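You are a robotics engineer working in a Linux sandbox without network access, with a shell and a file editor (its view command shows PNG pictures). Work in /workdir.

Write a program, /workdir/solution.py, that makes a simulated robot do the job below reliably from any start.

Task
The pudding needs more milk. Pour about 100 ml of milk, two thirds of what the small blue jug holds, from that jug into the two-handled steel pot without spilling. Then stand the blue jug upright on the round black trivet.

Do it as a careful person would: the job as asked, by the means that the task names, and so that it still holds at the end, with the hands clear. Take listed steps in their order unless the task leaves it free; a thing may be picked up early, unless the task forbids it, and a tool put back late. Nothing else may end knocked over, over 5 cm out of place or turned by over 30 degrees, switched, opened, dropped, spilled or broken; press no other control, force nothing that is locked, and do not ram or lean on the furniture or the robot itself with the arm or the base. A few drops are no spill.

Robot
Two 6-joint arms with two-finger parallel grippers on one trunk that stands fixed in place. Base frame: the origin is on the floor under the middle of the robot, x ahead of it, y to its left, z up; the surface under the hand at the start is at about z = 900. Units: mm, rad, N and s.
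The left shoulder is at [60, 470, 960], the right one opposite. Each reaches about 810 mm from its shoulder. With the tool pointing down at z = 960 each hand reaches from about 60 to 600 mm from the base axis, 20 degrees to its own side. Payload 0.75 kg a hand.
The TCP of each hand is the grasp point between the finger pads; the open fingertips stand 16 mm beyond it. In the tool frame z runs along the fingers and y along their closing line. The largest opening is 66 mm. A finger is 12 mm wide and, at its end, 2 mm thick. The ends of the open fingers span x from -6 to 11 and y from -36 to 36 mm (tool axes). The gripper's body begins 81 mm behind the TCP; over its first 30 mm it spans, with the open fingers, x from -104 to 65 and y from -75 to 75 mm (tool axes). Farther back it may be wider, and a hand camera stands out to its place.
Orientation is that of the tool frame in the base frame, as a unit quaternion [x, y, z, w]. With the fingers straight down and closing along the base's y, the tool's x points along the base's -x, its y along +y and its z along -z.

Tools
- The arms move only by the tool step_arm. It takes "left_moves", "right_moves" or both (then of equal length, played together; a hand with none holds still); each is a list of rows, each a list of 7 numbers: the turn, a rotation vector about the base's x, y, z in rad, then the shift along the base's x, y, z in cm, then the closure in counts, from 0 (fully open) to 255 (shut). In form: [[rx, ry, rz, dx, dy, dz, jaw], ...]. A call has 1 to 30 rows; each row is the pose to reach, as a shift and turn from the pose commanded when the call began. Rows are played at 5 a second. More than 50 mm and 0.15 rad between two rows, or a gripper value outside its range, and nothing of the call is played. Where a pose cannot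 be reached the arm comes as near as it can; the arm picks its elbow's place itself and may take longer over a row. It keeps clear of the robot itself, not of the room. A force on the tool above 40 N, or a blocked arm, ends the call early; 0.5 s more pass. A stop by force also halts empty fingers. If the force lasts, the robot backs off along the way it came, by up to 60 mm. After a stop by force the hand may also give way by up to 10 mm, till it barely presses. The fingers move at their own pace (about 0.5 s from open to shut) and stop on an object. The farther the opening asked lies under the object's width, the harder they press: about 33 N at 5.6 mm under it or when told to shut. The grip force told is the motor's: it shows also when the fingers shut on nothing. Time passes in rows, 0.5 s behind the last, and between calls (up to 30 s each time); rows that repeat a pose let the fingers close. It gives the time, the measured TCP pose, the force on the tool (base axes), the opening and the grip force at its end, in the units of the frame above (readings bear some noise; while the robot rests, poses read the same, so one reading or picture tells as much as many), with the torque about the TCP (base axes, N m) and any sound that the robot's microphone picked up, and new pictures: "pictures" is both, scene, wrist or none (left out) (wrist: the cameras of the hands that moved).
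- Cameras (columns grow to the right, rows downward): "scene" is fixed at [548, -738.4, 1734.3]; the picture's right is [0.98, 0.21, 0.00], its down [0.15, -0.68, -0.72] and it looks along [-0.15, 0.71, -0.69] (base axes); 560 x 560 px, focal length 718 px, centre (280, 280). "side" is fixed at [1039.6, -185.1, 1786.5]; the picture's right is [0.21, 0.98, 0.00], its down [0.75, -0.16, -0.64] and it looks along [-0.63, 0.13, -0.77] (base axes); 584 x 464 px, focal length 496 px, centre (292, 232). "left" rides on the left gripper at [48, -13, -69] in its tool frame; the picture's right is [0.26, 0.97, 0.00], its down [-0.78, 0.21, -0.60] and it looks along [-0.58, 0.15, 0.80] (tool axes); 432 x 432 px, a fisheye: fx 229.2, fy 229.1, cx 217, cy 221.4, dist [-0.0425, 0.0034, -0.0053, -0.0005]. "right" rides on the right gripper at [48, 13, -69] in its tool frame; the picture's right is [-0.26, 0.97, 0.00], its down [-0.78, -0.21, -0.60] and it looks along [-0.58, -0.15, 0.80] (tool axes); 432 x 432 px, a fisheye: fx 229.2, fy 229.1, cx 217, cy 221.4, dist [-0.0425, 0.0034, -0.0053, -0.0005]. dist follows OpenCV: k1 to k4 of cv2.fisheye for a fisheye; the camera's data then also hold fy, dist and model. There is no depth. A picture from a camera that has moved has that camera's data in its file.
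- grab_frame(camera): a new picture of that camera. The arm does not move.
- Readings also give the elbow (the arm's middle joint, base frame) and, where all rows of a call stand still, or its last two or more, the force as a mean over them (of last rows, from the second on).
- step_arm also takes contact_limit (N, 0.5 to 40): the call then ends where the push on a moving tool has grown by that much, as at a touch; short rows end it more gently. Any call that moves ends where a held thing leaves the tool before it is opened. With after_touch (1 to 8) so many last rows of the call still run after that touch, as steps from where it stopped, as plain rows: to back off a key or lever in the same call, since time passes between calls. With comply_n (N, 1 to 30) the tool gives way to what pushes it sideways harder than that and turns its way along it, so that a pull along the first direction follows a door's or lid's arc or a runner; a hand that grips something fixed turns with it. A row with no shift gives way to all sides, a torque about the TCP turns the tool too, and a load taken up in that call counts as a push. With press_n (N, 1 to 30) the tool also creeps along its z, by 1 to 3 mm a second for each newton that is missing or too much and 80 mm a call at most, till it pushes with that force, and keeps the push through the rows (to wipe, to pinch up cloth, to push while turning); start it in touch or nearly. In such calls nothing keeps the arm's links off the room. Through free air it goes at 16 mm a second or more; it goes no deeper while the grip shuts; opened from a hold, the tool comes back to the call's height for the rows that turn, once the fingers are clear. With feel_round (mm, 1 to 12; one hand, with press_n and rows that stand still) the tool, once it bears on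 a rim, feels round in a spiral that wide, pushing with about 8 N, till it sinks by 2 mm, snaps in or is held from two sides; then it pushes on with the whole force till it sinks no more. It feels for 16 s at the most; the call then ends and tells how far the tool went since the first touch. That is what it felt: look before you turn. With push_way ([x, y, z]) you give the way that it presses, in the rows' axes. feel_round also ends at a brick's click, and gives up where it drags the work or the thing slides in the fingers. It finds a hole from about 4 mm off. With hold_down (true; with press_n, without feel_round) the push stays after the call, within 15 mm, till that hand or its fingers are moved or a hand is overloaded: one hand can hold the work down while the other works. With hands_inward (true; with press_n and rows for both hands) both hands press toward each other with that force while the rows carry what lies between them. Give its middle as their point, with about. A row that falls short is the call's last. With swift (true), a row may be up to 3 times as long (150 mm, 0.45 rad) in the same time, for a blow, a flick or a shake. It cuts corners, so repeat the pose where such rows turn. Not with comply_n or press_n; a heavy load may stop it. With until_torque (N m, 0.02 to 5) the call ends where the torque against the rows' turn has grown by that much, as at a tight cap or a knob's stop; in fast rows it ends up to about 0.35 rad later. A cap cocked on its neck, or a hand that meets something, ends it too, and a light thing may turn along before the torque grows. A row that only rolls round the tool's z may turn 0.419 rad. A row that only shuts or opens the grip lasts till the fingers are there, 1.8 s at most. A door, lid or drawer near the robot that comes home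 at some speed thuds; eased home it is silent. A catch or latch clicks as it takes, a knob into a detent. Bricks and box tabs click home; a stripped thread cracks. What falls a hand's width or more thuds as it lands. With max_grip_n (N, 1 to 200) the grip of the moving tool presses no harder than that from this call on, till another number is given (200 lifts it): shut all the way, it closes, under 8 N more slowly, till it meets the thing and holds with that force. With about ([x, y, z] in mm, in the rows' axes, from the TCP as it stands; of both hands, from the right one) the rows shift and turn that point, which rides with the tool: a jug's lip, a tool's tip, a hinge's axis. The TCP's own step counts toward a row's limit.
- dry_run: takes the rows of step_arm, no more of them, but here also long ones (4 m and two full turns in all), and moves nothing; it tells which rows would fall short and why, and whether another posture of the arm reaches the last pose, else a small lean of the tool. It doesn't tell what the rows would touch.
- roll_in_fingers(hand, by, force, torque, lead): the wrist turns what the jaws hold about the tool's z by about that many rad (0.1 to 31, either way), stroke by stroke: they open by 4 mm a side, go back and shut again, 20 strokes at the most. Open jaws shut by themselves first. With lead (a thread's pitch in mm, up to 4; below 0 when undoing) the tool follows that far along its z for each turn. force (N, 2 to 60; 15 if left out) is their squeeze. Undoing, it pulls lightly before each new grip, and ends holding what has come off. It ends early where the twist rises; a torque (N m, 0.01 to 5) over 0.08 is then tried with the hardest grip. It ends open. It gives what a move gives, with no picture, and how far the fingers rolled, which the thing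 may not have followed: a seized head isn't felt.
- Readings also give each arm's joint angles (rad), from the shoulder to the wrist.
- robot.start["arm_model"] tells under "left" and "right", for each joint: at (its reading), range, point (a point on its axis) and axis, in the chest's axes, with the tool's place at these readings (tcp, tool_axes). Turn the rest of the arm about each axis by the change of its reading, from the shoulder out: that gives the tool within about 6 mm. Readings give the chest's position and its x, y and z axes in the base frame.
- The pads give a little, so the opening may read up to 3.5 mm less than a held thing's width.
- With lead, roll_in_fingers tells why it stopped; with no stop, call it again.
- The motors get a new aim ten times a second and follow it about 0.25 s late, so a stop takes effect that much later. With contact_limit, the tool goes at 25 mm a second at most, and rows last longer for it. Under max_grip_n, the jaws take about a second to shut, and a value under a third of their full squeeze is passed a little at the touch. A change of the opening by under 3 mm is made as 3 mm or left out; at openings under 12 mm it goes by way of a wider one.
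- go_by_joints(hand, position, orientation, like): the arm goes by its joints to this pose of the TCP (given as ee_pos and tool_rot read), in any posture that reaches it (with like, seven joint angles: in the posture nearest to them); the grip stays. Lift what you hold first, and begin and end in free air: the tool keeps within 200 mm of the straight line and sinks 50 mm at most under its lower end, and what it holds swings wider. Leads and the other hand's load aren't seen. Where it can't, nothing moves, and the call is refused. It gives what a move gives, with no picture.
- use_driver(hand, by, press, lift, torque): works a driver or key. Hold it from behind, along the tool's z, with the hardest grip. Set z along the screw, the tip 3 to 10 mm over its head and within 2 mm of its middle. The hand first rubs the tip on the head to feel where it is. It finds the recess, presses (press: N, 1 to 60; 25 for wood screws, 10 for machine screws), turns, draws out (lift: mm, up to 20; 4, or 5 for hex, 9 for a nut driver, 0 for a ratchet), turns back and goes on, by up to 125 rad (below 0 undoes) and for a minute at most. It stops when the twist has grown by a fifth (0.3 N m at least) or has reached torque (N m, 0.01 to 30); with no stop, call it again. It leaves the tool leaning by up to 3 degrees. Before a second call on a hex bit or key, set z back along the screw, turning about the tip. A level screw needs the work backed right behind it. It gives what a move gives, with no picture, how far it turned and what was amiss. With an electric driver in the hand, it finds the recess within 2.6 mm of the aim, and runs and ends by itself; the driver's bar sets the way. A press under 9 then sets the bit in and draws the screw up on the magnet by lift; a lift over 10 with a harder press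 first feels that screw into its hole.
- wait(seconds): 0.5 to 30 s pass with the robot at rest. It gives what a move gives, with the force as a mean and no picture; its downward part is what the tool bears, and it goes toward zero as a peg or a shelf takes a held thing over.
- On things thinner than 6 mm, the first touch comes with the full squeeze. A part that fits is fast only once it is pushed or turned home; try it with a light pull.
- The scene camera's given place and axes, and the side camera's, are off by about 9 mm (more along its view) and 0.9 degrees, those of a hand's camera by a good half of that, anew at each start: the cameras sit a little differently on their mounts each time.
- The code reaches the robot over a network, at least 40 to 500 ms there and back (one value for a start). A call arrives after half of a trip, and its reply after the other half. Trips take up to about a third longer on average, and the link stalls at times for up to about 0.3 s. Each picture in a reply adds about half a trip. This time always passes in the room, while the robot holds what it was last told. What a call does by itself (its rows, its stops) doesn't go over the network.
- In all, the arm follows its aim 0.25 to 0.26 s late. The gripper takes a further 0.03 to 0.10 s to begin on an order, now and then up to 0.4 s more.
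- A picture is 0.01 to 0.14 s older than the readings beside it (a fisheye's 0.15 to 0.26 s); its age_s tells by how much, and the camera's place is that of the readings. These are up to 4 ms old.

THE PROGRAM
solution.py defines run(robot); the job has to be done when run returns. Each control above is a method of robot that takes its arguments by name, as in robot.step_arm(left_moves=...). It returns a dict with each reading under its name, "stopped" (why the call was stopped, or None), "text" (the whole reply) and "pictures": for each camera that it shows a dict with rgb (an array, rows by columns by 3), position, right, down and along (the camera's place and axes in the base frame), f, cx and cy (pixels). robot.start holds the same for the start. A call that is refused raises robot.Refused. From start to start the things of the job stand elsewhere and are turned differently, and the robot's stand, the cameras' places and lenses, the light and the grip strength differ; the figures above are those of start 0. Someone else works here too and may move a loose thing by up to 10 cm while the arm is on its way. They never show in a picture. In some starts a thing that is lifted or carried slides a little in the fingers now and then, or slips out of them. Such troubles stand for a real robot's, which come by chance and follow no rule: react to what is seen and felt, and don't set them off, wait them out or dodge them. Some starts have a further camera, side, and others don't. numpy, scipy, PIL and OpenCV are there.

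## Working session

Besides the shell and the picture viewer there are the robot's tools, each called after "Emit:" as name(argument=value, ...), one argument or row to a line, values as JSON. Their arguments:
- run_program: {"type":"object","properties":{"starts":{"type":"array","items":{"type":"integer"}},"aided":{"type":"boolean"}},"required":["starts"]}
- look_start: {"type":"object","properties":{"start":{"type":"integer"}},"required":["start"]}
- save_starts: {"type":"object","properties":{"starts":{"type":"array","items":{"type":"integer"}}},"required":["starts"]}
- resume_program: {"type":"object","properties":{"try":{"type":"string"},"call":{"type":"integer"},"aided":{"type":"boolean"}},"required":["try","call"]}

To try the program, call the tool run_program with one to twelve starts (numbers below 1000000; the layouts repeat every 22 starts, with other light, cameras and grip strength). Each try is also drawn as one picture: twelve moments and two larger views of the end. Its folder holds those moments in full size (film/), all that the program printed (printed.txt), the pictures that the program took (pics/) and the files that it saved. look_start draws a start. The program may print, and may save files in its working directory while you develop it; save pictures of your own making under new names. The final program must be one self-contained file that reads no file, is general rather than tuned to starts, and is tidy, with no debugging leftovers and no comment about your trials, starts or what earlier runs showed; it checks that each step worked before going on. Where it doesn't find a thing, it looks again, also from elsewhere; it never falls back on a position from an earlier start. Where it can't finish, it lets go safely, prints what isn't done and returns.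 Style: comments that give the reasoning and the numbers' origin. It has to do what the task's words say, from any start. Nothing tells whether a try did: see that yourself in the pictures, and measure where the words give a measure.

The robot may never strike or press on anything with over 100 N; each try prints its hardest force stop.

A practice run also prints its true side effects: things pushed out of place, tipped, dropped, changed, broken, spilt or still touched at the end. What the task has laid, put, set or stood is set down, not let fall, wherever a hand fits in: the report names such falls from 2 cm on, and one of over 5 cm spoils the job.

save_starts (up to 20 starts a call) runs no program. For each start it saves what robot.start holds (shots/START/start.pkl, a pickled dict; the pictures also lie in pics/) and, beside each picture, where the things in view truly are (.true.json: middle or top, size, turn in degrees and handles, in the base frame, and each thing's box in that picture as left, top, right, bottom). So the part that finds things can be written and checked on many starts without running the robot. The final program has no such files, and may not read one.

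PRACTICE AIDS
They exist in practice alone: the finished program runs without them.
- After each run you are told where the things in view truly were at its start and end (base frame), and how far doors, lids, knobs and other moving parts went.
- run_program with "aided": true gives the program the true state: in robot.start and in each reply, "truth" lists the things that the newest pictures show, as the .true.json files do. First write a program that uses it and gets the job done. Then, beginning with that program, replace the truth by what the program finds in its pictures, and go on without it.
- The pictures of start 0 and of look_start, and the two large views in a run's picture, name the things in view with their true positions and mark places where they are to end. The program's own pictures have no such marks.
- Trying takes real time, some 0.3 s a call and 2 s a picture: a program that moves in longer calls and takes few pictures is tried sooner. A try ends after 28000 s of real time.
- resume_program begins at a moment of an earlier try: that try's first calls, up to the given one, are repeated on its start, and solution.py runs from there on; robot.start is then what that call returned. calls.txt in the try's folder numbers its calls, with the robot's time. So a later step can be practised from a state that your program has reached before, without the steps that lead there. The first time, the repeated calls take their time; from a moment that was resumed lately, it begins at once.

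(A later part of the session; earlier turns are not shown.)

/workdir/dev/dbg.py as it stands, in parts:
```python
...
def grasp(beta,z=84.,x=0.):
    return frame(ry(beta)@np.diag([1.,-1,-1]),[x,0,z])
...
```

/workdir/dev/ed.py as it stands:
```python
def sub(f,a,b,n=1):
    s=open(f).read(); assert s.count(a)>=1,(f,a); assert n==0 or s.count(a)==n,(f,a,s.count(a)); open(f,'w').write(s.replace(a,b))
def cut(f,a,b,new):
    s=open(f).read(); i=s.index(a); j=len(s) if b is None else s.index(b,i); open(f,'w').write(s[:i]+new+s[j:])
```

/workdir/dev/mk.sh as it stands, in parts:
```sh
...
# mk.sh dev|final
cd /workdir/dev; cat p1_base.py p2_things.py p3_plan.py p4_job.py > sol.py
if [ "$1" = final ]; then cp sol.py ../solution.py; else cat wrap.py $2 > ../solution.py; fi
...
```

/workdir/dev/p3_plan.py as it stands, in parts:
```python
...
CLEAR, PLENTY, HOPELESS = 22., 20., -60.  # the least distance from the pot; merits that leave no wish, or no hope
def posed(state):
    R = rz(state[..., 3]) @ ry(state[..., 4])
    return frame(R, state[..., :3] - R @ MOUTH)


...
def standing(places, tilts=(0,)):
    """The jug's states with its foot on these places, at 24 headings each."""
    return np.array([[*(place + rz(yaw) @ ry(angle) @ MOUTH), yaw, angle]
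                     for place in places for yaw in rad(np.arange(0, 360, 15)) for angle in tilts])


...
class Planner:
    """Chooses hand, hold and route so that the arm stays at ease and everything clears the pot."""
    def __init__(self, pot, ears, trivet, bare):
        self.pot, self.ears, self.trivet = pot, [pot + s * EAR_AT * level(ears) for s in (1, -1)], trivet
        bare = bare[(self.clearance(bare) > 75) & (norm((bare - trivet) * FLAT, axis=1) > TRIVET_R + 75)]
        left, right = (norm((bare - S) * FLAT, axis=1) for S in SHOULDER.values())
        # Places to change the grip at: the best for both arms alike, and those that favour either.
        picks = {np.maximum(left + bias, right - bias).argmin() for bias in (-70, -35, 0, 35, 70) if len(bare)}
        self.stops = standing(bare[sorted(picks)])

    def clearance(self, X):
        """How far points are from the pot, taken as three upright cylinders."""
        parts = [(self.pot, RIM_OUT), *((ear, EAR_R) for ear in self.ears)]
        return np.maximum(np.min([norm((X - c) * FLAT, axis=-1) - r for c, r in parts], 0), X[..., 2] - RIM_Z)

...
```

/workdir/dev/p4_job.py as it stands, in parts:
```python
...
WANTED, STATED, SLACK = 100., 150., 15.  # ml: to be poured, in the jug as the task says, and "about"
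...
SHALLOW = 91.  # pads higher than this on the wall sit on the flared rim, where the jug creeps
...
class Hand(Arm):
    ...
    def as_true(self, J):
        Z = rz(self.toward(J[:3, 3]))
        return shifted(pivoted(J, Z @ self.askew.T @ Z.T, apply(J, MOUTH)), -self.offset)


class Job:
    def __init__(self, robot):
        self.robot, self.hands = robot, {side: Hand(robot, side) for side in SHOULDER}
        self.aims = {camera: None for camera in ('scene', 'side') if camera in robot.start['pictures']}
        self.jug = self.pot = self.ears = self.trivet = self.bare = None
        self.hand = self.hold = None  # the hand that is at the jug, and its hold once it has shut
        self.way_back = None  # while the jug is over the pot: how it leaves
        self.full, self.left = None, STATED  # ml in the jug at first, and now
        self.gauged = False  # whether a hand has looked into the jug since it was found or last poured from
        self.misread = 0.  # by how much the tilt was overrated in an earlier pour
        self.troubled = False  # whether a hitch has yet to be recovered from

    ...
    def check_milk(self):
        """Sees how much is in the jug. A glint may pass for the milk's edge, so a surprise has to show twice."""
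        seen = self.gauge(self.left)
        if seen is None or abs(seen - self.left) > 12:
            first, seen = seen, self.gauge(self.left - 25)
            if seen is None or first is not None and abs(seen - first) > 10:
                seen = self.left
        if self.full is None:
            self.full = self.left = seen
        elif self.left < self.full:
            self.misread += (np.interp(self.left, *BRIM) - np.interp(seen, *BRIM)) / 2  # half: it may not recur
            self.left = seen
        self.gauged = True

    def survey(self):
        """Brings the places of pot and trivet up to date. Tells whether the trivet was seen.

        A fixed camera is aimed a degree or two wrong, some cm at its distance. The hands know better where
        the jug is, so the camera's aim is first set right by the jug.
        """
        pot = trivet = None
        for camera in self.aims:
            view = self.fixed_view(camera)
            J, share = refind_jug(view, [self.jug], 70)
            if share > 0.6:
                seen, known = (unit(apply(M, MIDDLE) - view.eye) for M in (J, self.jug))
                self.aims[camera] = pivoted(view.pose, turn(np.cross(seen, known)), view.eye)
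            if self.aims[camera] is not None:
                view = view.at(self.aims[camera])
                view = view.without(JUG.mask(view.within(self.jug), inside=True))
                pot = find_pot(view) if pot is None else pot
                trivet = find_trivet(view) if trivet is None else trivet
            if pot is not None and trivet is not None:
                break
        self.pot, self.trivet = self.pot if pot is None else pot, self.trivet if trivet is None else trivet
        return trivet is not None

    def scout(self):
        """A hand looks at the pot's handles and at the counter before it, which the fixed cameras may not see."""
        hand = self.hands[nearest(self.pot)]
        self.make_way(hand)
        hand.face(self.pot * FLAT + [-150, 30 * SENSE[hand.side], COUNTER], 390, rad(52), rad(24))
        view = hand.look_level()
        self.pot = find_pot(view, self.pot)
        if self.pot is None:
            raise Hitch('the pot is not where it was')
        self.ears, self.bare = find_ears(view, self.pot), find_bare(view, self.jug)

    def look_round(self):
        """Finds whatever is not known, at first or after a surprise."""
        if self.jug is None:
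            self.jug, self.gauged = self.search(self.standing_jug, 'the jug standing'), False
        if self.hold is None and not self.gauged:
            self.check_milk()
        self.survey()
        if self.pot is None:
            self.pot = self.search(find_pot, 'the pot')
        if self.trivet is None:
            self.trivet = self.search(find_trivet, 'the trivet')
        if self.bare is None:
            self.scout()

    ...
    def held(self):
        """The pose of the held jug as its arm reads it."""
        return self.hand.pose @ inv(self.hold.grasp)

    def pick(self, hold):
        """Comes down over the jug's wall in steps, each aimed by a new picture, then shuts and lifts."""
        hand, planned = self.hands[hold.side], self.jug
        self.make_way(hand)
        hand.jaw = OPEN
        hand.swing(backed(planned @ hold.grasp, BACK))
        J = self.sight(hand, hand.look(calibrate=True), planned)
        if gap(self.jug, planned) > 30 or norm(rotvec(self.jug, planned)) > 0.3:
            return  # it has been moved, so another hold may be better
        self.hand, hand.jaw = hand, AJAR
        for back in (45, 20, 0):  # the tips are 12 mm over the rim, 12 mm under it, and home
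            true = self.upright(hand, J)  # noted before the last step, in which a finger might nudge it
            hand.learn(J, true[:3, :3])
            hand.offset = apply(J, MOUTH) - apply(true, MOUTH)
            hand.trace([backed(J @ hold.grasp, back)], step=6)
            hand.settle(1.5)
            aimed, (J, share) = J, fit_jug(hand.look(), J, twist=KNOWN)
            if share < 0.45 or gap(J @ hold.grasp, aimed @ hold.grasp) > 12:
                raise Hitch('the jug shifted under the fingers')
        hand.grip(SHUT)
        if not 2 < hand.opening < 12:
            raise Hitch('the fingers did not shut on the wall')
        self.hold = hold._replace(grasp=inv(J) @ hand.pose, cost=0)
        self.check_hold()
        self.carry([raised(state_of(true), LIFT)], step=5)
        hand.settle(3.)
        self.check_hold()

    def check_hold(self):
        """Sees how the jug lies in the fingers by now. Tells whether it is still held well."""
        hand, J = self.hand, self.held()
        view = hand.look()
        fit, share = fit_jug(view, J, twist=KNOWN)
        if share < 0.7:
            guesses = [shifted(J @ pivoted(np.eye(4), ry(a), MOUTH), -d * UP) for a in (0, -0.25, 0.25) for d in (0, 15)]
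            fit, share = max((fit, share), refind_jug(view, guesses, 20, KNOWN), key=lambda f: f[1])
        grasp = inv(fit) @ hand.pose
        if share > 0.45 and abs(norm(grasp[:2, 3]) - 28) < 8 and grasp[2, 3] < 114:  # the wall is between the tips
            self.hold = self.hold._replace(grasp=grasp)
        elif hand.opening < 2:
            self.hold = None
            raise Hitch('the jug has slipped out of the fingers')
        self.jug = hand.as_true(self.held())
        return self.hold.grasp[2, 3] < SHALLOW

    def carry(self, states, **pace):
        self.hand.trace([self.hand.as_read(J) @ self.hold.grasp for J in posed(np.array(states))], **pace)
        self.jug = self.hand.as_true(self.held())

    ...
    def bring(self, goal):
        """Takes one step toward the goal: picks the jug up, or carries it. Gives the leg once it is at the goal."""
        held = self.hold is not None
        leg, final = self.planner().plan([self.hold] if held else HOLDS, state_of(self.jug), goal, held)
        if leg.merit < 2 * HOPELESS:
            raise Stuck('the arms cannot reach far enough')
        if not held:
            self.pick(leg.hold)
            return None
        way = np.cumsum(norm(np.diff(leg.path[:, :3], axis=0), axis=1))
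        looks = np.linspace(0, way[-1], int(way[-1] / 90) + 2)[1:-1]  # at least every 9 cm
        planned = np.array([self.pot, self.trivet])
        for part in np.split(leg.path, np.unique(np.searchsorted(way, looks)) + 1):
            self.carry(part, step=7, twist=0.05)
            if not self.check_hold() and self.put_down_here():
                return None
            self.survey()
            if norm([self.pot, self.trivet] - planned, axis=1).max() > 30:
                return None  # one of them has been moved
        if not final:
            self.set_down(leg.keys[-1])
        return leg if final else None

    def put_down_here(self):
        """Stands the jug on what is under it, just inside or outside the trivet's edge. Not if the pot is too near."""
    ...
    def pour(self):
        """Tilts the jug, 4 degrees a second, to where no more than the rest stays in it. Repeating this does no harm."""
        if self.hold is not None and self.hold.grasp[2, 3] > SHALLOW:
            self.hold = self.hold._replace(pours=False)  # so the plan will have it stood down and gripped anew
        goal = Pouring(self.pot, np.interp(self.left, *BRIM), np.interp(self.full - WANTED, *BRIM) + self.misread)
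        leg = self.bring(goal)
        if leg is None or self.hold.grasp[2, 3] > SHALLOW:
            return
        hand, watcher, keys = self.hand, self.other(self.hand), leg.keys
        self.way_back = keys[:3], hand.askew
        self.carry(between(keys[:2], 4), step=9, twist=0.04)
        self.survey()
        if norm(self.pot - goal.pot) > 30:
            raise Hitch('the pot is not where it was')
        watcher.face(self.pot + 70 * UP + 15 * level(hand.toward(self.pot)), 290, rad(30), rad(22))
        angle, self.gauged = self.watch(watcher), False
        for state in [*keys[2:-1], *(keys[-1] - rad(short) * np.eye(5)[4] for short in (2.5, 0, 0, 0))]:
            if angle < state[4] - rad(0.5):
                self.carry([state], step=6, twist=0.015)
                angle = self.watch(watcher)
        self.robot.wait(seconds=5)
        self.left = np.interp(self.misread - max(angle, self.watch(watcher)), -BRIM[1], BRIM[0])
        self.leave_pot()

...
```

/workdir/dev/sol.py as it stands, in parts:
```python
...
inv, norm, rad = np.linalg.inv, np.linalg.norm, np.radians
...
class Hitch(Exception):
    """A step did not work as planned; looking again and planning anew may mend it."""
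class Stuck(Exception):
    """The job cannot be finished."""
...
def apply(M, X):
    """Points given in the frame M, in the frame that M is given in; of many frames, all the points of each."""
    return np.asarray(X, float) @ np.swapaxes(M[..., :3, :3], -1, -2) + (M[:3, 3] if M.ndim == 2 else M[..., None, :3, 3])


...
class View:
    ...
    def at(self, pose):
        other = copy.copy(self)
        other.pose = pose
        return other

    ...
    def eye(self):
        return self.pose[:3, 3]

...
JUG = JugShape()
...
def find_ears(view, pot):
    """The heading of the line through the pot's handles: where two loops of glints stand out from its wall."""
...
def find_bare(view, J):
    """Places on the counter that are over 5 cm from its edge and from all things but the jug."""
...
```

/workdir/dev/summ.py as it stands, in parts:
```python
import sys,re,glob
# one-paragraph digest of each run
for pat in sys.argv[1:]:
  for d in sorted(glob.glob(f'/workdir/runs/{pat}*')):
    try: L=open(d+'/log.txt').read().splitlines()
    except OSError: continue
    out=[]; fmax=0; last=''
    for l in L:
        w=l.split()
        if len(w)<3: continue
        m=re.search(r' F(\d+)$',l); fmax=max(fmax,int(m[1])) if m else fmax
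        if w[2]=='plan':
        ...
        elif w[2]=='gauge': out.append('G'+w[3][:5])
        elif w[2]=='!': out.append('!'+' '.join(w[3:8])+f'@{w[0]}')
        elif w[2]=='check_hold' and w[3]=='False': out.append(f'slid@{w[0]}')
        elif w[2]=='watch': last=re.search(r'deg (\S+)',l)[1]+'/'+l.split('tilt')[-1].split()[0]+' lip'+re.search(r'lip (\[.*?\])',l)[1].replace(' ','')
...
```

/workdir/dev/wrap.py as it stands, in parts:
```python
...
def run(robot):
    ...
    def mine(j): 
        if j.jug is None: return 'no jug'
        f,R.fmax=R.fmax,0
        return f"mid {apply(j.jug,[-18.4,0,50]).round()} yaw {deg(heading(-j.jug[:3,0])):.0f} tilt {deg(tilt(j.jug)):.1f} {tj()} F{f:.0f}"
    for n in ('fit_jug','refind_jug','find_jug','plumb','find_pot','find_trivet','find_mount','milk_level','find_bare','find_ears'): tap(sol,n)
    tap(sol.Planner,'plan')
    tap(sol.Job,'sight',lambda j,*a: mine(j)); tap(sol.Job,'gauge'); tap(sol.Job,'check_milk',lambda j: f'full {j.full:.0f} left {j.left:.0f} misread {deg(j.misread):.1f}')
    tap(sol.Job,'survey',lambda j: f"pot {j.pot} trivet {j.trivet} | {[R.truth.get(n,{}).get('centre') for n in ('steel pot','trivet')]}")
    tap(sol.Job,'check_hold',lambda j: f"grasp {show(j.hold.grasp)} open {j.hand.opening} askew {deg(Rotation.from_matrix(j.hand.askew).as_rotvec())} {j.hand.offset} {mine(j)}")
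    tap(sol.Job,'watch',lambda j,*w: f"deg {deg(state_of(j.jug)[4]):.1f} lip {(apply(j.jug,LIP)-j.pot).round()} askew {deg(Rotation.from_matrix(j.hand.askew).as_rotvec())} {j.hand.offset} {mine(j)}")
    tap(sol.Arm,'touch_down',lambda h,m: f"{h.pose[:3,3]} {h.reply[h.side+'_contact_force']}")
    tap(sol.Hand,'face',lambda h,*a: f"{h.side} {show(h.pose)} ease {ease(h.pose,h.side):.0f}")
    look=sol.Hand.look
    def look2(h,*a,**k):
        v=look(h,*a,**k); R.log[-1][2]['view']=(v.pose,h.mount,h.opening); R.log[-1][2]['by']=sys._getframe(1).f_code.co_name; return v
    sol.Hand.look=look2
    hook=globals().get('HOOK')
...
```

View /workdir/dev/out.png

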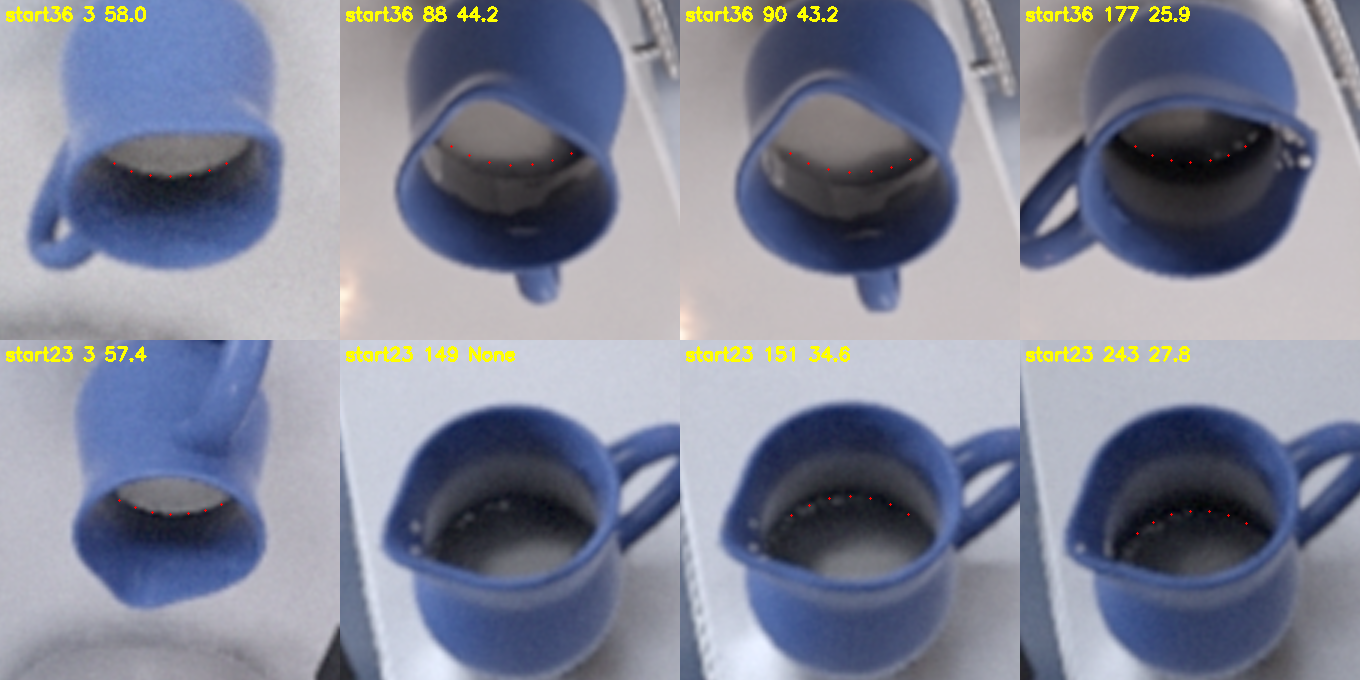

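```bash
cd /workdir/dev; python - <<'E'
from ed import *
f='p4_job.py'
sub(f,"""        self.jug = self.pot = self.ears = self.trivet = self.bare = None
""","""        self.jug = self.pot = self.ears = self.trivet = None
        self.bare, self.scouted = np.zeros((0, 3)), False  # free places on the counter; whether a hand has looked
""")
sub(f,"""                view = view.at(self.aims[camera])
""","""                view = view.at(self.aims[camera])
                if self.hold is None and view.eye[0] > self.jug[0, 3]:  # from before it, the counter's edge is blurred
                    self.bare = np.r_[self.bare, find_bare(view, self.jug)]
""")
sub(f,"""            if pot is not None and trivet is not None:
                break
""","""            if self.hold is not None and pot is not None and trivet is not None:
                break
""")
sub(f,"""        self.ears, self.bare = find_ears(view, self.pot), find_bare(view, self.jug)
""","""        self.ears, self.bare = find_ears(view, self.pot), np.r_[self.bare, find_bare(view, self.jug)]
        self.scouted = True
""")
sub(f,"""        if self.bare is None:
            self.scout()""","""        if self.hold is None and not self.scouted:
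            self.scout()""")
sub(f,"""        held = self.hold is not None
        leg, final""","""        held = self.hold is not None
        if held and self.slid and self.put_down_here():
            return None
        leg, final""")
sub(f,"""            raise Stuck('the arms cannot reach far enough')
""","""            if held:
                self.put_down_here()
            self.scouted = False
            raise Hitch('the arms cannot reach far enough')
""")
sub(f,"""            if not self.check_hold() and self.put_down_here():
                return None
""","""            self.check_hold()
            if self.slid and self.put_down_here():
                return None
""")
sub(f,'''        """Sees how the jug lies in the fingers by now. Tells whether it is still held well."""''','''        """Sees how the jug lies in the fingers by now."""''')
sub(f,"""        self.jug = hand.as_true(self.held())
        return self.hold.grasp[2, 3] < SHALLOW
""","""        self.jug = hand.as_true(self.held())

    @property
    def slid(self):
        return self.hold is not None and self.hold.grasp[2, 3] > SHALLOW
""")
sub(f,"if held and self.slid and","if self.slid and")
sub(f,"if self.hold is not None and self.hold.grasp[2, 3] > SHALLOW:\n            self.hold = self.hold._replace","if self.slid:\n            self.hold = self.hold._replace")
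sub(f,"if leg is None or self.hold.grasp[2, 3] > SHALLOW:","if leg is None or self.slid:")
sub(f,"""        if self.full is None:
            self.full = self.left = seen
""","""        if self.full is None:  # a level that belies the task's "two thirds" by over a sixth is the likelier error
            self.full = self.left = seen if abs(seen - STATED) < 25 else STATED
""")
sub('p3_plan.py',"""        self.stops = standing(bare[sorted(picks)])
""","""        stops = standing(bare[sorted(picks)])
        self.stops = stops[self.clearance(apply(posed(stops), JUG.hull)).min(1) > CLEAR]
""")
sub('p3_plan.py',"""for place in places for yaw in rad(np.arange(0, 360, 15)) for angle in tilts])""","""for place in places for yaw in rad(np.arange(0, 360, 15)) for angle in tilts]).reshape(-1, 5)""")
sub('wrap.py',"""lambda j: f"grasp {show""","""lambda j: f"{not j.slid} grasp {show""")
sub('summ.py',"w[2]=='check_hold' and w[3]=='False'","w[2]=='check_hold' and 'False' in w[3:5]")
E
./mk.sh dev; python - <<'E'
from dbg2 import *
P=Planner(np.array([530,-70,1001.]),0.,np.array([580,250,918.]),np.zeros((0,3))); print(P.stops.shape)
E
python t8.py 2 7 11 13 14 18| sed -E 's/ l2[0-9]//g; s/ +/ /g; s/\.\]/]/g; s/\. / /g'; sed -n '/def survey/,/def scout/p' p4_job.py
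```

```text
(0, 5)
2 d566 [r 10 e45 w-90 h204 POUR] [r 14 e22 w-90 h115 [296 0]] [l 10 e18 w45 h0 [552 211]] 1.5 10.0 0.0
7 d665 [l 17 e25 w105 h0 [346 84]] [l 17 e31 w-45 h0 [346 0]] [r 20 e31 w-90 h115 POUR] [r 20 e31 w-90 h75 [346 0]] [l 19 e31 w-60 h0 [346 84]] [l -38 e22 w60 h0 [618 211]] 4.2 30.0 12.0
11 d554 [l 16 e23 w45 h0 [294 0]] [r 12 e36 w-90 h202 POUR] [r 14 e23 w-90 h116 [294 0]] [l 12 e25 w45 h0 [535 206]] 7.1 10.0 0.0
13 d643 [l 13 e18 w-90 h0 [346 0]] [r 20 e21 w-90 h114 POUR] [r 4 e5 w-90 h75 [346 0]] [l -28 e18 w60 h0 [609 210]] 2.3 20.0 9.0
14 d552 [l 16 e22 w45 h0 [296 0]] [r 12 e36 w-90 h202 POUR] [r 14 e22 w-90 h115 [296 0]] [l 12 e25 w45 h0 [547 231]] 6.9 10.0 0.0
18 d626 [l 19 e27 w105 h0 [346 0]] [l -6 e4 w90 h113 POUR] [l -21 e16 w90 h89 [624 296]] 3.0 20.0 9.0
    def survey(self):
        """Brings the places of pot and trivet up to date. Tells whether the trivet was seen.

        A fixed camera is aimed a degree or two wrong, some cm at its distance. The hands know better where
        the jug is, so the camera's aim is first set right by the jug.
        """
        pot = trivet = None
        for camera in self.aims:
            view = self.fixed_view(camera)
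            J, share = refind_jug(view, [self.jug], 70)
            if share > 0.6:
                seen, known = (unit(apply(M, MIDDLE) - view.eye) for M in (J, self.jug))
                self.aims[camera] = pivoted(view.pose, turn(np.cross(seen, known)), view.eye)
            if self.aims[camera] is not None:
                view = view.at(self.aims[camera])
                if self.hold is None and view.eye[0] > self.jug[0, 3]:  # from before it, the counter's edge is blurred
                    self.bare = np.r_[self.bare, find_bare(view, self.jug)]
                view = view.without(JUG.mask(view.within(self.jug), inside=True))
                pot = find_pot(view) if pot is None else pot
                trivet = find_trivet(view) if trivet is None else trivet
            if self.hold is not None and pot is not None and trivet is not None:
                break
        self.pot, self.trivet = self.pot if pot is None else pot, self.trivet if trivet is None else trivet
        return trivet is not None

    def scout(self):
```

```bash
cd /workdir; ls dev; cat dev/mk.sh; wc -l dev/p*.py; cat dev/p1_base.py
```

```text
__pycache__
calls.py
dbg.py
dbg2.py
ed.py
fing.pkl
fitfing.py
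fitsag.py
fitshape.py
fric.py
geo.py
h_faults.py
h_noside.py
kin.py
lib.py
m_scene0.png
m_scene12.png
mk.sh
mont.py
mv.py
out.png
p1_base.py
p2_things.py
p3_plan.py
p4_job.py
p4_old.py
reach.py
rim_old.py
shape.pkl
shots.py
show.py
sol.py
summ.py
t1.py
t10.py
t11.py
t12.py
t13.py
t14.py
t15.py
t16.py
t17.py
t18.py
t19.py
t2.py
t20.py
t21.py
t22.py
t23.py
t24.py
t25.py
t26.py
t27.py
t28.py
t3.py
t4.py
t5.py
t6.py
t7.py
t8.py
t9.py
vol.py
watch.pkl
wrap.py
#!/bin/bash
# mk.sh dev|final
cd /workdir/dev; cat p1_base.py p2_things.py p3_plan.py p4_job.py > sol.py
if [ "$1" = final ]; then cp sol.py ../solution.py; else cat wrap.py $2 > ../solution.py; fi
python -c "import sol" 
  474 dev/p1_base.py
  264 dev/p2_things.py
  196 dev/p3_plan.py
  504 dev/p4_job.py
  425 dev/p4_old.py
 1863 total
"""Pours 100 ml of milk from the blue jug into the steel pot and stands the jug on the trivet.

The jaws (66 mm) hardly span the jug, and it swivels when held by neck or handle, so a hand pinches its
wall, one finger inside and well above the milk. The amount follows from the jug's tilt. The arms misread
that by several degrees, so the idle hand's camera measures it against the kitchen's straight edges.
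Where no one grip reaches both the jug and its goal, the jug is stood on the counter in between and
gripped anew.

Lengths are in mm, angles in rad, poses are 4 x 4 matrices. The jug's frame has its origin in the middle
of the foot, z up and x toward the spout.
"""
import copy
import itertools
from collections import namedtuple

import cv2
import numpy as np
from scipy.interpolate import CubicSpline
from scipy.ndimage import map_coordinates
from scipy.spatial.transform import Rotation

inv, norm, rad = np.linalg.inv, np.linalg.norm, np.radians
UP = np.array([0., 0., 1.])
FLAT = np.array([1., 1., 0.])
COUNTER = 900.
AREA = (180, 800), (-350, 480)  # x and y of the part of the counter that the arms can work on


class Hitch(Exception):
    """A step did not work as planned; looking again and planning anew may mend it."""


class Stuck(Exception):
    """The job cannot be finished."""


# ------------------------------------------------------------------------------------------------ poses
def spin(a, i, j):
    a = np.asarray(a, float)
    R = np.zeros(a.shape + (3, 3)) + np.eye(3)
    R[..., i, i] = R[..., j, j] = np.cos(a)
    R[..., j, i], R[..., i, j] = np.sin(a), -np.sin(a)
    return R


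def rx(a):
    return spin(a, 1, 2)


def ry(a):
    return spin(a, 2, 0)


def rz(a):
    return spin(a, 0, 1)


def turn(v):
    return cv2.Rodrigues(np.asarray(v, float))[0]


def frame(R=np.eye(3), p=(0, 0, 0)):
    M = np.zeros(np.broadcast_shapes(R.shape[:-2], np.shape(p)[:-1]) + (4, 4))
    M[..., :3, :3], M[..., :3, 3], M[..., 3, 3] = R, p, 1
    return M


def shifted(M, d):
    return frame(M[..., :3, :3], M[..., :3, 3] + d)


def backed(M, d):
    """The tool's pose drawn back along the fingers."""
    return M @ frame(p=[0, 0, -d])


def apply(M, X):
    """Points given in the frame M, in the frame that M is given in; of many frames, all the points of each."""
    return np.asarray(X, float) @ np.swapaxes(M[..., :3, :3], -1, -2) + (M[:3, 3] if M.ndim == 2 else M[..., None, :3, 3])


def pivoted(M, R, point):
    return frame(R, point - R @ point) @ M


def rotvec(A, B):
    return Rotation.from_matrix(B[:3, :3] @ A[:3, :3].T).as_rotvec()


def gap(A, B):
    return norm(A[:3, 3] - B[:3, 3])


def blend(A, B, t):
    return frame(turn(t * rotvec(A, B)) @ A[:3, :3], (1 - t) * A[:3, 3] + t * B[:3, 3])


def tilt(J):
    return np.arccos(np.clip(J[2, 2], -1, 1))


def heading(v):
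    return np.arctan2(v[..., 1], v[..., 0])


def level(a):
    return np.stack([np.cos(a), np.sin(a), 0 * a], -1)


def wrap(a):
    return (a + np.pi) % (2 * np.pi) - np.pi


def unit(v):
    return v / norm(v, axis=-1, keepdims=True)


def box(x, y, z):
    return np.array(list(itertools.product(x, y, z)), float)


# ------------------------------------------------------------------------------------------------- arms
# Links and joint ranges as robot.start["arm_model"] gives them. The upper arm has a 60 mm crank.
UPPER, CRANK, FORE, HAND = np.hypot(300, 60), np.arctan2(60, 300), 300., 200.
SHOULDER = {'left': np.array([60., 470., 960.]), 'right': np.array([60., -470., 960.])}
SENSE = {'left': -1, 'right': 1}
LOW = np.array([-2.96, -1.81, 0.04, -2.96, -1.83, -2.96])
HIGH = np.array([2.96, 1.22, 3.10, 2.96, 2.19, 2.96])
STICK = np.array([3, 15, 6, 4.5, 5.5, 4]) * 1e-3  # measured: how far friction leaves each joint behind its aim
# The wrist can get 606 mm from the shoulder, but from here on the elbow's friction reads as 30 N and more,
# close to the 40 N that stop the arm.
REACH = 565.
OPEN, AJAR, SHUT = 0, 150, 255  # jaw counts; ajar is 27 mm, 12 mm to either side of the jug's wall
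# Corners of the hand in the tool frame, as the pictures show it: finger rail, camera, motor block and wrist.
HAND_HULL = np.r_[box((-30, 35), (-75, 0, 75), (-100, -70)), box((40, 65), (-25, 25), (-88, -62)),
                  box((-104, -40), (-25, 25), (-140, -95)), box((-35, 35), (-35, 35), (-230, -130))]
OPEN_HULL = np.r_[HAND_HULL, box((-6, 11), (-36, 36), (16,))]
ALOFT = 1050.  # an empty hand travels 3 cm above the tallest thing near it, the jug on the trivet


def nearest(place):
    return min(SHOULDER, key=lambda side: norm(SHOULDER[side] - place))


def forward(q, side):
    s = SENSE[side]
    Z = rz(s * q[0])
    F = Z @ ry(q[1] + q[2])
    R = F @ rz(s * q[3]) @ ry(q[4]) @ rz(s * q[5])
    return frame(R, SHOULDER[side] + UPPER * (Z @ ry(q[1] + CRANK))[:, 2] + FORE * F[:, 2] + HAND * R[:, 2])


def wrist(M, side):
    return M[..., :3, 3] - HAND * M[..., :3, 2] - SHOULDER[side]


def inverse(M, side):
    """Joint angles for one or many tool poses, with the elbow up and the wrist bent as at the start."""
    s, w = SENSE[side], wrist(M, side)
    d, line = np.minimum(norm(w, axis=-1), UPPER + FORE - 1), np.arccos(unit(w)[..., 2])
    upper = line - np.arccos(np.clip((UPPER ** 2 + d * d - FORE ** 2) / (2 * UPPER * d), -1, 1))
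    fore = line + np.arccos(np.clip((FORE ** 2 + d * d - UPPER ** 2) / (2 * FORE * d), -1, 1))
    Q = ry(-fore) @ rz(-heading(w)) @ M[..., :3, :3]
    return np.stack([s * heading(w), upper - CRANK, fore - upper + CRANK, s * heading(Q[..., 2]),
                     np.arccos(np.clip(Q[..., 2, 2], -1, 1)), s * np.arctan2(Q[..., 2, 1], -Q[..., 2, 0])], -1)


def ease(M, side):
    """The room that the arm has to spare at these tool poses, in mm; 0.1 rad count as 15 mm, a lack threefold.

    A wrist that is straight within 0.33 rad spins its two roll joints wildly, and a wrist folded with the
    camera block toward the forearm would bring the two together.
    """
    q = inverse(M, side)
    fold = 2.1 + 0.4 * np.minimum(np.cos(q[..., 5]), 0) - q[..., 4]
    joints = np.minimum(np.minimum(q - LOW, HIGH - q).min(-1) - 0.12, np.minimum(q[..., 4] - 0.33, fold))
    room = np.minimum(REACH - norm(wrist(M, side), axis=-1), 150 * joints)
    return np.where(room < 0, 3, 1) * room


class Arm:
    """Moves one arm so that its readings, not just its orders, arrive where they should."""

    def __init__(self, robot, side):
        self.robot, self.side, self.reply, self.jaw = robot, side, robot.start, OPEN
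        self.order = self.pose  # the pose that the robot was last told; rows count from it
        self.aim = self.joints
        self.way = np.zeros(6)  # the sense in which each joint moved last

    @property
    def joints(self):
        return np.delete(self.reply[self.side + '_joint angles'], 2)  # the third of the seven readings is fixed

    @property
    def pose(self):
        return forward(self.joints, self.side)

    @property
    def opening(self):
        return self.reply[self.side + '_gripper_width']

    def toward(self, place):
        """The heading from a place to this arm's shoulder."""
        return heading(SHOULDER[self.side] - place)

    def send(self, orders):
        rows = [[*rotvec(self.order, M), *(M[:3, 3] - self.order[:3, 3]) / 10, self.jaw] for M in orders]
        try:
            self.reply = self.robot.step_arm(**{self.side + '_moves': np.array(rows).tolist()}, pictures='none')
        except self.robot.Refused as refusal:
            raise Hitch(f'a move was refused: {refusal}') from refusal
        if self.reply['stopped'] or 'out of reach' in self.reply['text']:
            self.order, self.way = self.pose, np.zeros(6)
            raise Hitch(self.reply['stopped'] or f'the {self.side} arm fell short of its way')
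        self.order = orders[-1]

    def sag(self):
        """By how much the joints hang behind their orders, friction aside."""
        if abs(inverse(self.order, self.side) - self.joints).max() > 0.15:
            self.order = self.pose
        return inverse(self.order, self.side) - self.joints - STICK * self.way

    def lead(self, path, sag):
        """The orders that take the joints through path: ahead of it by the sag and by the friction."""
        q, orders = self.aim, []
        for goal in path:
            moving = abs(goal - q) > 1e-3
            self.way, q = np.where(moving, np.sign(goal - q), self.way), np.where(moving, goal, q)
            orders.append(forward(goal + sag + STICK * self.way, self.side))
        self.aim = path[-1]
        return orders

    def follow(self, path, rows=14):
        """Runs through joint angles, one set a row. The sag changes on the way, so it is read anew in between."""
        for part in np.array_split(path, -(-len(path) // rows)):
            self.aim = self.joints
            orders = self.lead(part, self.sag())
            self.send(orders + orders[-1:])

    def trace(self, poses, step=12., twist=0.06):
        """Goes straight from pose to pose, by at most step and twist a row."""
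        poses = [self.pose, *poses]
        along = np.cumsum([0] + [max(gap(A, B) / step, norm(rotvec(A, B)) / twist, 1e-3)
                                 for A, B in zip(poses, poses[1:])])
        at = np.interp(np.linspace(0, along[-1], int(along[-1]) + 2)[1:], along, np.arange(len(poses)))
        index = np.minimum(at.astype(int), len(poses) - 2)
        path = inverse(np.array([blend(poses[i], poses[i + 1], t - i) for i, t in zip(index, at)]), self.side)
        if abs(np.diff([self.joints, *path], axis=0)).max() > 1.:
            raise Hitch(f'the {self.side} wrist would have to flip')
        self.follow(path)

    def swing(self, M):
        """Takes the empty hand to a pose joint by joint, which needs no care for the wrist, arching if it would dip."""
        q0, q1, t = self.joints, inverse(M, self.side), np.linspace(0, 1, 21)[:, None]
        for arch in np.arange(0, 0.7, 0.05):
            path = q0 + t * (q1 - q0) - arch * np.sin(np.pi * t) * np.eye(6)[1]
            poses = np.array([forward(q, self.side) for q in path])
            lowest = apply(poses, OPEN_HULL)[..., 2].min(1)
            if lowest.min() > min(lowest[0], lowest[-1], ALOFT) - 3:
                break
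        rows = 20 * max(max(gap(A, B) / 24, norm(rotvec(A, B)) / 0.085) for A, B in zip(poses, poses[1:]))
        self.follow(CubicSpline(t[:, 0], path)(np.linspace(0, 1, int(rows) + 2)[1:]), rows=25)

    def settle(self, within):
        for _ in range(3):
            if gap(self.pose, forward(self.aim, self.side)) > within:
                self.follow(self.aim[None])

    def grip(self, jaw):
        self.jaw = jaw
        self.send([self.order] * 6)  # the fingers need 0.5 s and may begin 0.5 s late

    def touch_down(self, most):
        """Lowers the hand in 4 mm steps till it stops following, then takes the push off again.

        Friction drowns a light touch in the force reading. But the arm gives about 1 mm for each newton,
        so three steps of which it makes less than one mean that the load stands, under some 10 N.
        """
        start, sag, self.aim = self.pose, self.sag(), self.joints
        heights = [start[2, 3]]
        for depth in np.arange(4, most, 4):
            self.send(self.lead([inverse(shifted(start, -depth * UP), self.side)], sag) * 2)
            heights.append(self.pose[2, 3])
            if len(heights) > 4 and heights[-4] - heights[-1] < 4:
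                self.send([forward(self.joints + sag, self.side)] * 2)
                return
        raise Hitch('found nothing to stand the jug on')


# ---------------------------------------------------------------------------------------------- cameras
class View:
    """A picture with its camera. free is 1 where the picture shows the room rather than the robot."""

    def __init__(self, picture, pose=None):
        self.rgb = np.asarray(picture['rgb'])
        u, _, vt = np.linalg.svd(np.array([picture['right'], picture['down'], picture['along']], float).T)
        self.pose = frame(u @ vt, picture['position']) if pose is None else pose
        self.f = np.array([picture['f'], picture.get('fy', picture['f'])], float)
        self.c = np.array([picture['cx'], picture['cy']], float)
        self.k = np.r_[picture['dist'][::-1], 1.] if picture.get('model') == 'fisheye' else None
        self.soft = cv2.GaussianBlur(self.rgb.astype(np.float32), (0, 0), 0.7)
        self.grey = np.log(self.soft.mean(2) + 10)  # as a logarithm, contrasts do not depend on the light
        self.blue = self.soft[..., 2] - self.soft[..., 0]
        self.free = np.ones(self.blue.shape, np.uint8)

    def at(self, pose):
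        other = copy.copy(self)
        other.pose = pose
        return other

    def within(self, M):
        """The same view, given in the frame M."""
        return self.at(inv(M) @ self.pose)

    def without(self, mask):
        other = copy.copy(self)
        other.free = self.free & (mask == 0)
        return other

    @property
    def eye(self):
        return self.pose[:3, 3]

    def scale(self, X):
        """Pixels per mm at a place."""
        return self.f[0] / norm(X - self.eye)

    def project(self, X):
        Q = (np.asarray(X, float) - self.eye) @ self.pose[:3, :3]
        if self.k is None:
            return Q[..., :2] / np.maximum(Q[..., 2:], 1.) * self.f + self.c
        r = np.hypot(Q[..., :1], Q[..., 1:2]) + 1e-9
        t = np.arctan2(r, Q[..., 2:])
        return t * np.polyval(self.k, np.minimum(t, 1.3) ** 2) * Q[..., :2] / r * self.f + self.c

    def ray(self, uv):
        m = (np.asarray(uv, float) - self.c) / self.f
        t = r = norm(m, axis=-1, keepdims=True) + 1e-9
        for _ in range(8):
            t = np.arctan(r) if self.k is None else r / np.polyval(self.k, np.minimum(t, 1.3) ** 2)
        return np.concatenate([np.sin(t) * m / r, np.cos(t)], -1) @ self.pose[:3, :3].T

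    def on_plane(self, uv, z):
        d = self.ray(uv)
        return self.eye + d * (z - self.eye[2]) / np.minimum(d[..., 2:], -1e-6)

    def shows(self, uv):
        return map_coordinates(self.free, [uv[..., 1], uv[..., 0]], order=0) > 0


def sample(image, uv):
    return map_coordinates(image, [uv[..., 1], uv[..., 0]], order=1, mode='nearest')


def summit(values):
    """Where each row has its greatest value, to a fraction of an index, and that value."""
    i, k = np.arange(len(values)), np.argmax(values[:, 1:-1], 1) + 1
    a, b, c = values[i, k - 1], values[i, k], values[i, k + 1]
    return k + np.clip(0.5 * (a - c) / np.minimum(a - 2 * b + c, -1e-6), -1, 1), b


def steepest(image, uv, normal, reach):
    """Where along each normal the image falls fastest: the offset in pixels, and the fall over 2 pixels."""
    s = np.arange(-reach - 1.5, reach + 1.51, 0.5)
    profile = sample(image, uv[:, None] + s[None, :, None] * normal[:, None])
    k, fall = summit(profile[:, :-4] - profile[:, 4:])
    return s[2] + 0.5 * k, fall


def improve(x, offsets, misses, weights, spread):
    """One Gauss-Newton step that moves offsets(x) by misses; spread says how far x may stray from 0."""
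    here = offsets(x)
    D = np.stack([(offsets(x + 1e-4 * e) - here) / 1e-4 for e in np.eye(len(x))], 1)
    prior = 1 / np.array(spread, float) ** 2
    return x + np.linalg.solve(D.T @ (weights[:, None] * D) + np.diag(prior), D.T @ (weights * misses) - prior * x)


def straight_edges(view):
    """For each straight edge in the picture, the normal of its plane through the camera, and its length in pixels."""
    root = cv2.resize(np.sqrt(view.rgb.astype(np.float32).mean(2)), None, fx=2, fy=2, interpolation=cv2.INTER_CUBIC)
    ends = cv2.createLineSegmentDetector(cv2.LSD_REFINE_STD, 0.6, 0.8, 1.).detect(np.uint8(root.clip(0) * 255 / root.max()))[0]
    ends = np.zeros((0, 2, 2)) if ends is None else ends.reshape(-1, 2, 2) / 2 - 0.25
    inner, length = view.without(cv2.dilate(1 - view.free, np.ones((7, 7)))), norm(ends[:, 0] - ends[:, 1], axis=1)
    keep = (length > 8) & inner.shows(ends).all(1) & inner.shows(ends.mean(1))
    rays = view.ray(ends[keep])
    return np.c_[unit(np.cross(rays[:, 0], rays[:, 1])), length[keep]]


def plumb(lines):
    """The turn that sets a view right: counter, tiles, hob and cartons are upright and square with the robot.

    The plane of an edge that runs along an axis holds that axis. Other edges lose weight as the tolerance
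    shrinks from the arms' 5 degrees to what the edge's length allows.
    """
    R, length = np.eye(3), lines[:, 3:]
    for wide in (0.08, 0.06, 0.04, 0.03, 0.02, 0.01, 0.005, 0, 0, 0):
        miss, spread = lines[:, :3] @ R.T, np.sqrt(wide ** 2 + 0.006 ** 2 + length ** -3)
        weight = (length if wide > 0.015 else 1) / (spread + miss ** 2 / 4 / spread) ** 2
        weight = (weight * (abs(miss) < abs(miss).min(1, keepdims=True) + 0.01)).reshape(-1, 1)
        D = np.cross(miss[:, None], np.eye(3)).reshape(-1, 3)
        R = turn(-np.linalg.solve(D.T @ (weight * D) + 100 * np.eye(3), D.T @ (weight * miss.reshape(-1, 1)))) @ R
    return R


def nominal_mount(side):
    """A hand's camera in the tool frame, as the task gives it."""
    s = -SENSE[side]
    u, _, vt = np.linalg.svd(np.array([[0.2562 * s, 0.9666, 0], [-0.7755, 0.2058 * s, -0.597],
                                       [-0.5772, 0.1527 * s, 0.8022]]).T)
    return frame(u @ vt, [47.8, -12.6 * s, -69.8])


# A finger in the tool frame, y counted outward from its pad, as measured in the hands' pictures:
# three straight edges of its outline, and its girth as z, least x, greatest x and thickness.
FINGER_EDGES = np.array([[[7.76, 3.68, 12.43], [16.17, 21.76, -29.45]],
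                         [[-26.0, 6.47, -47.95], [-5.09, 0.7, 9.54]],
                         [[-3.27, 0.1, 14.06], [3.44, 0, 16.37]]])
FINGER_GIRTH = np.array([[-62, -30, 24, 36], [-44, -26, 24, 36], [-30, -21, 19, 24], [17, -7, 9, 5]], float)


def finger_outline(view):
    """Points on the outline of the open fingers and their outward normals in the picture."""
    X, N = [], []
    for s in (1, -1):
        for (a, b), n in zip(FINGER_EDGES, (14, 22, 5)):
            P = (np.linspace(a, b, n) + [0, 33, 0]) * [1, s, 1]
            t = unit(np.gradient(view.project(P), axis=0))
            X.append(P)
            N.append(s * np.stack([t[:, 1], -t[:, 0]], 1))
    return np.concatenate(X), np.concatenate(N)


def find_mount(pictures, side):
    """The camera's true place on the hand, from the dark, open fingers, and the share of their outline found.

    Only the background differs between the pictures, so the brightest of them at each pixel shows the
    fingers best.
    """
    bright = np.max([cv2.GaussianBlur(np.asarray(p['rgb'], np.float32).mean(2), (0, 0), 0.6) for p in pictures], 0)
    root = cv2.GaussianBlur(np.sqrt(bright + 4), (0, 0), 0.6)
    home = nominal_mount(side)
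    view = View(pictures[0], home)

    def mounted(x):
        return view.at(frame(turn(x[:3]) @ home[:3, :3], home[:3, 3] + x[3:]))

    X, N = finger_outline(view)
    shifts = box(*[np.arange(-18, 18.1, 1.5)] * 3)  # over three times the mount's stated error
    uv = view.project(X - shifts[:, None])
    outside, inside = sample(root, uv + 4 * N), sample(root, uv - 4 * N)
    score = (np.clip(outside - inside, -1, 3) - np.clip(inside - 9, 0, 2)).mean(1) - 0.001 * (shifts ** 2).sum(1)
    x = np.r_[0, 0, 0, shifts[score.argmax()]]
    for reach in (6, 5, 4, 3, 2, 2, 2):
        X, N = finger_outline(mounted(x))
        miss, rise = steepest(-bright, mounted(x).project(X), N, reach)
        x = improve(x, lambda x: (mounted(x).project(X) * N).sum(1), miss,
                    4 * (rise > 15) / (1 + (4 * miss / reach) ** 2) ** 2, [0.006] * 3 + [5] * 3)
    return mounted(x).pose, ((abs(miss) < 0.7) & (rise > 15)).reshape(2, -1).mean(1).min()


def finger_mask(view, opening):
    """The pixels that the fingers cover, for a view given in their tool frame."""
    mask = np.zeros(view.blue.shape, np.uint8)
    z = np.linspace(-62, 17, 20)
    x0, x1, y = (np.interp(z, FINGER_GIRTH[:, 0], FINGER_GIRTH[:, k]) for k in (1, 2, 3))
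    t = np.linspace(0, 1, 4)[:, None]
    P = np.concatenate([np.stack(np.broadcast_arrays(x, t * (y + 1) - 1 + opening / 2, z), -1) for x in (x0, x1)])
    for s in (1, -1):
        uv = view.project(P * [1, s, 1]).astype(np.int32)
        for k in range(len(z) - 1):
            cv2.fillConvexPoly(mask, cv2.convexHull(uv[:, k:k + 2].reshape(-1, 2)), 1)
    return mask
```

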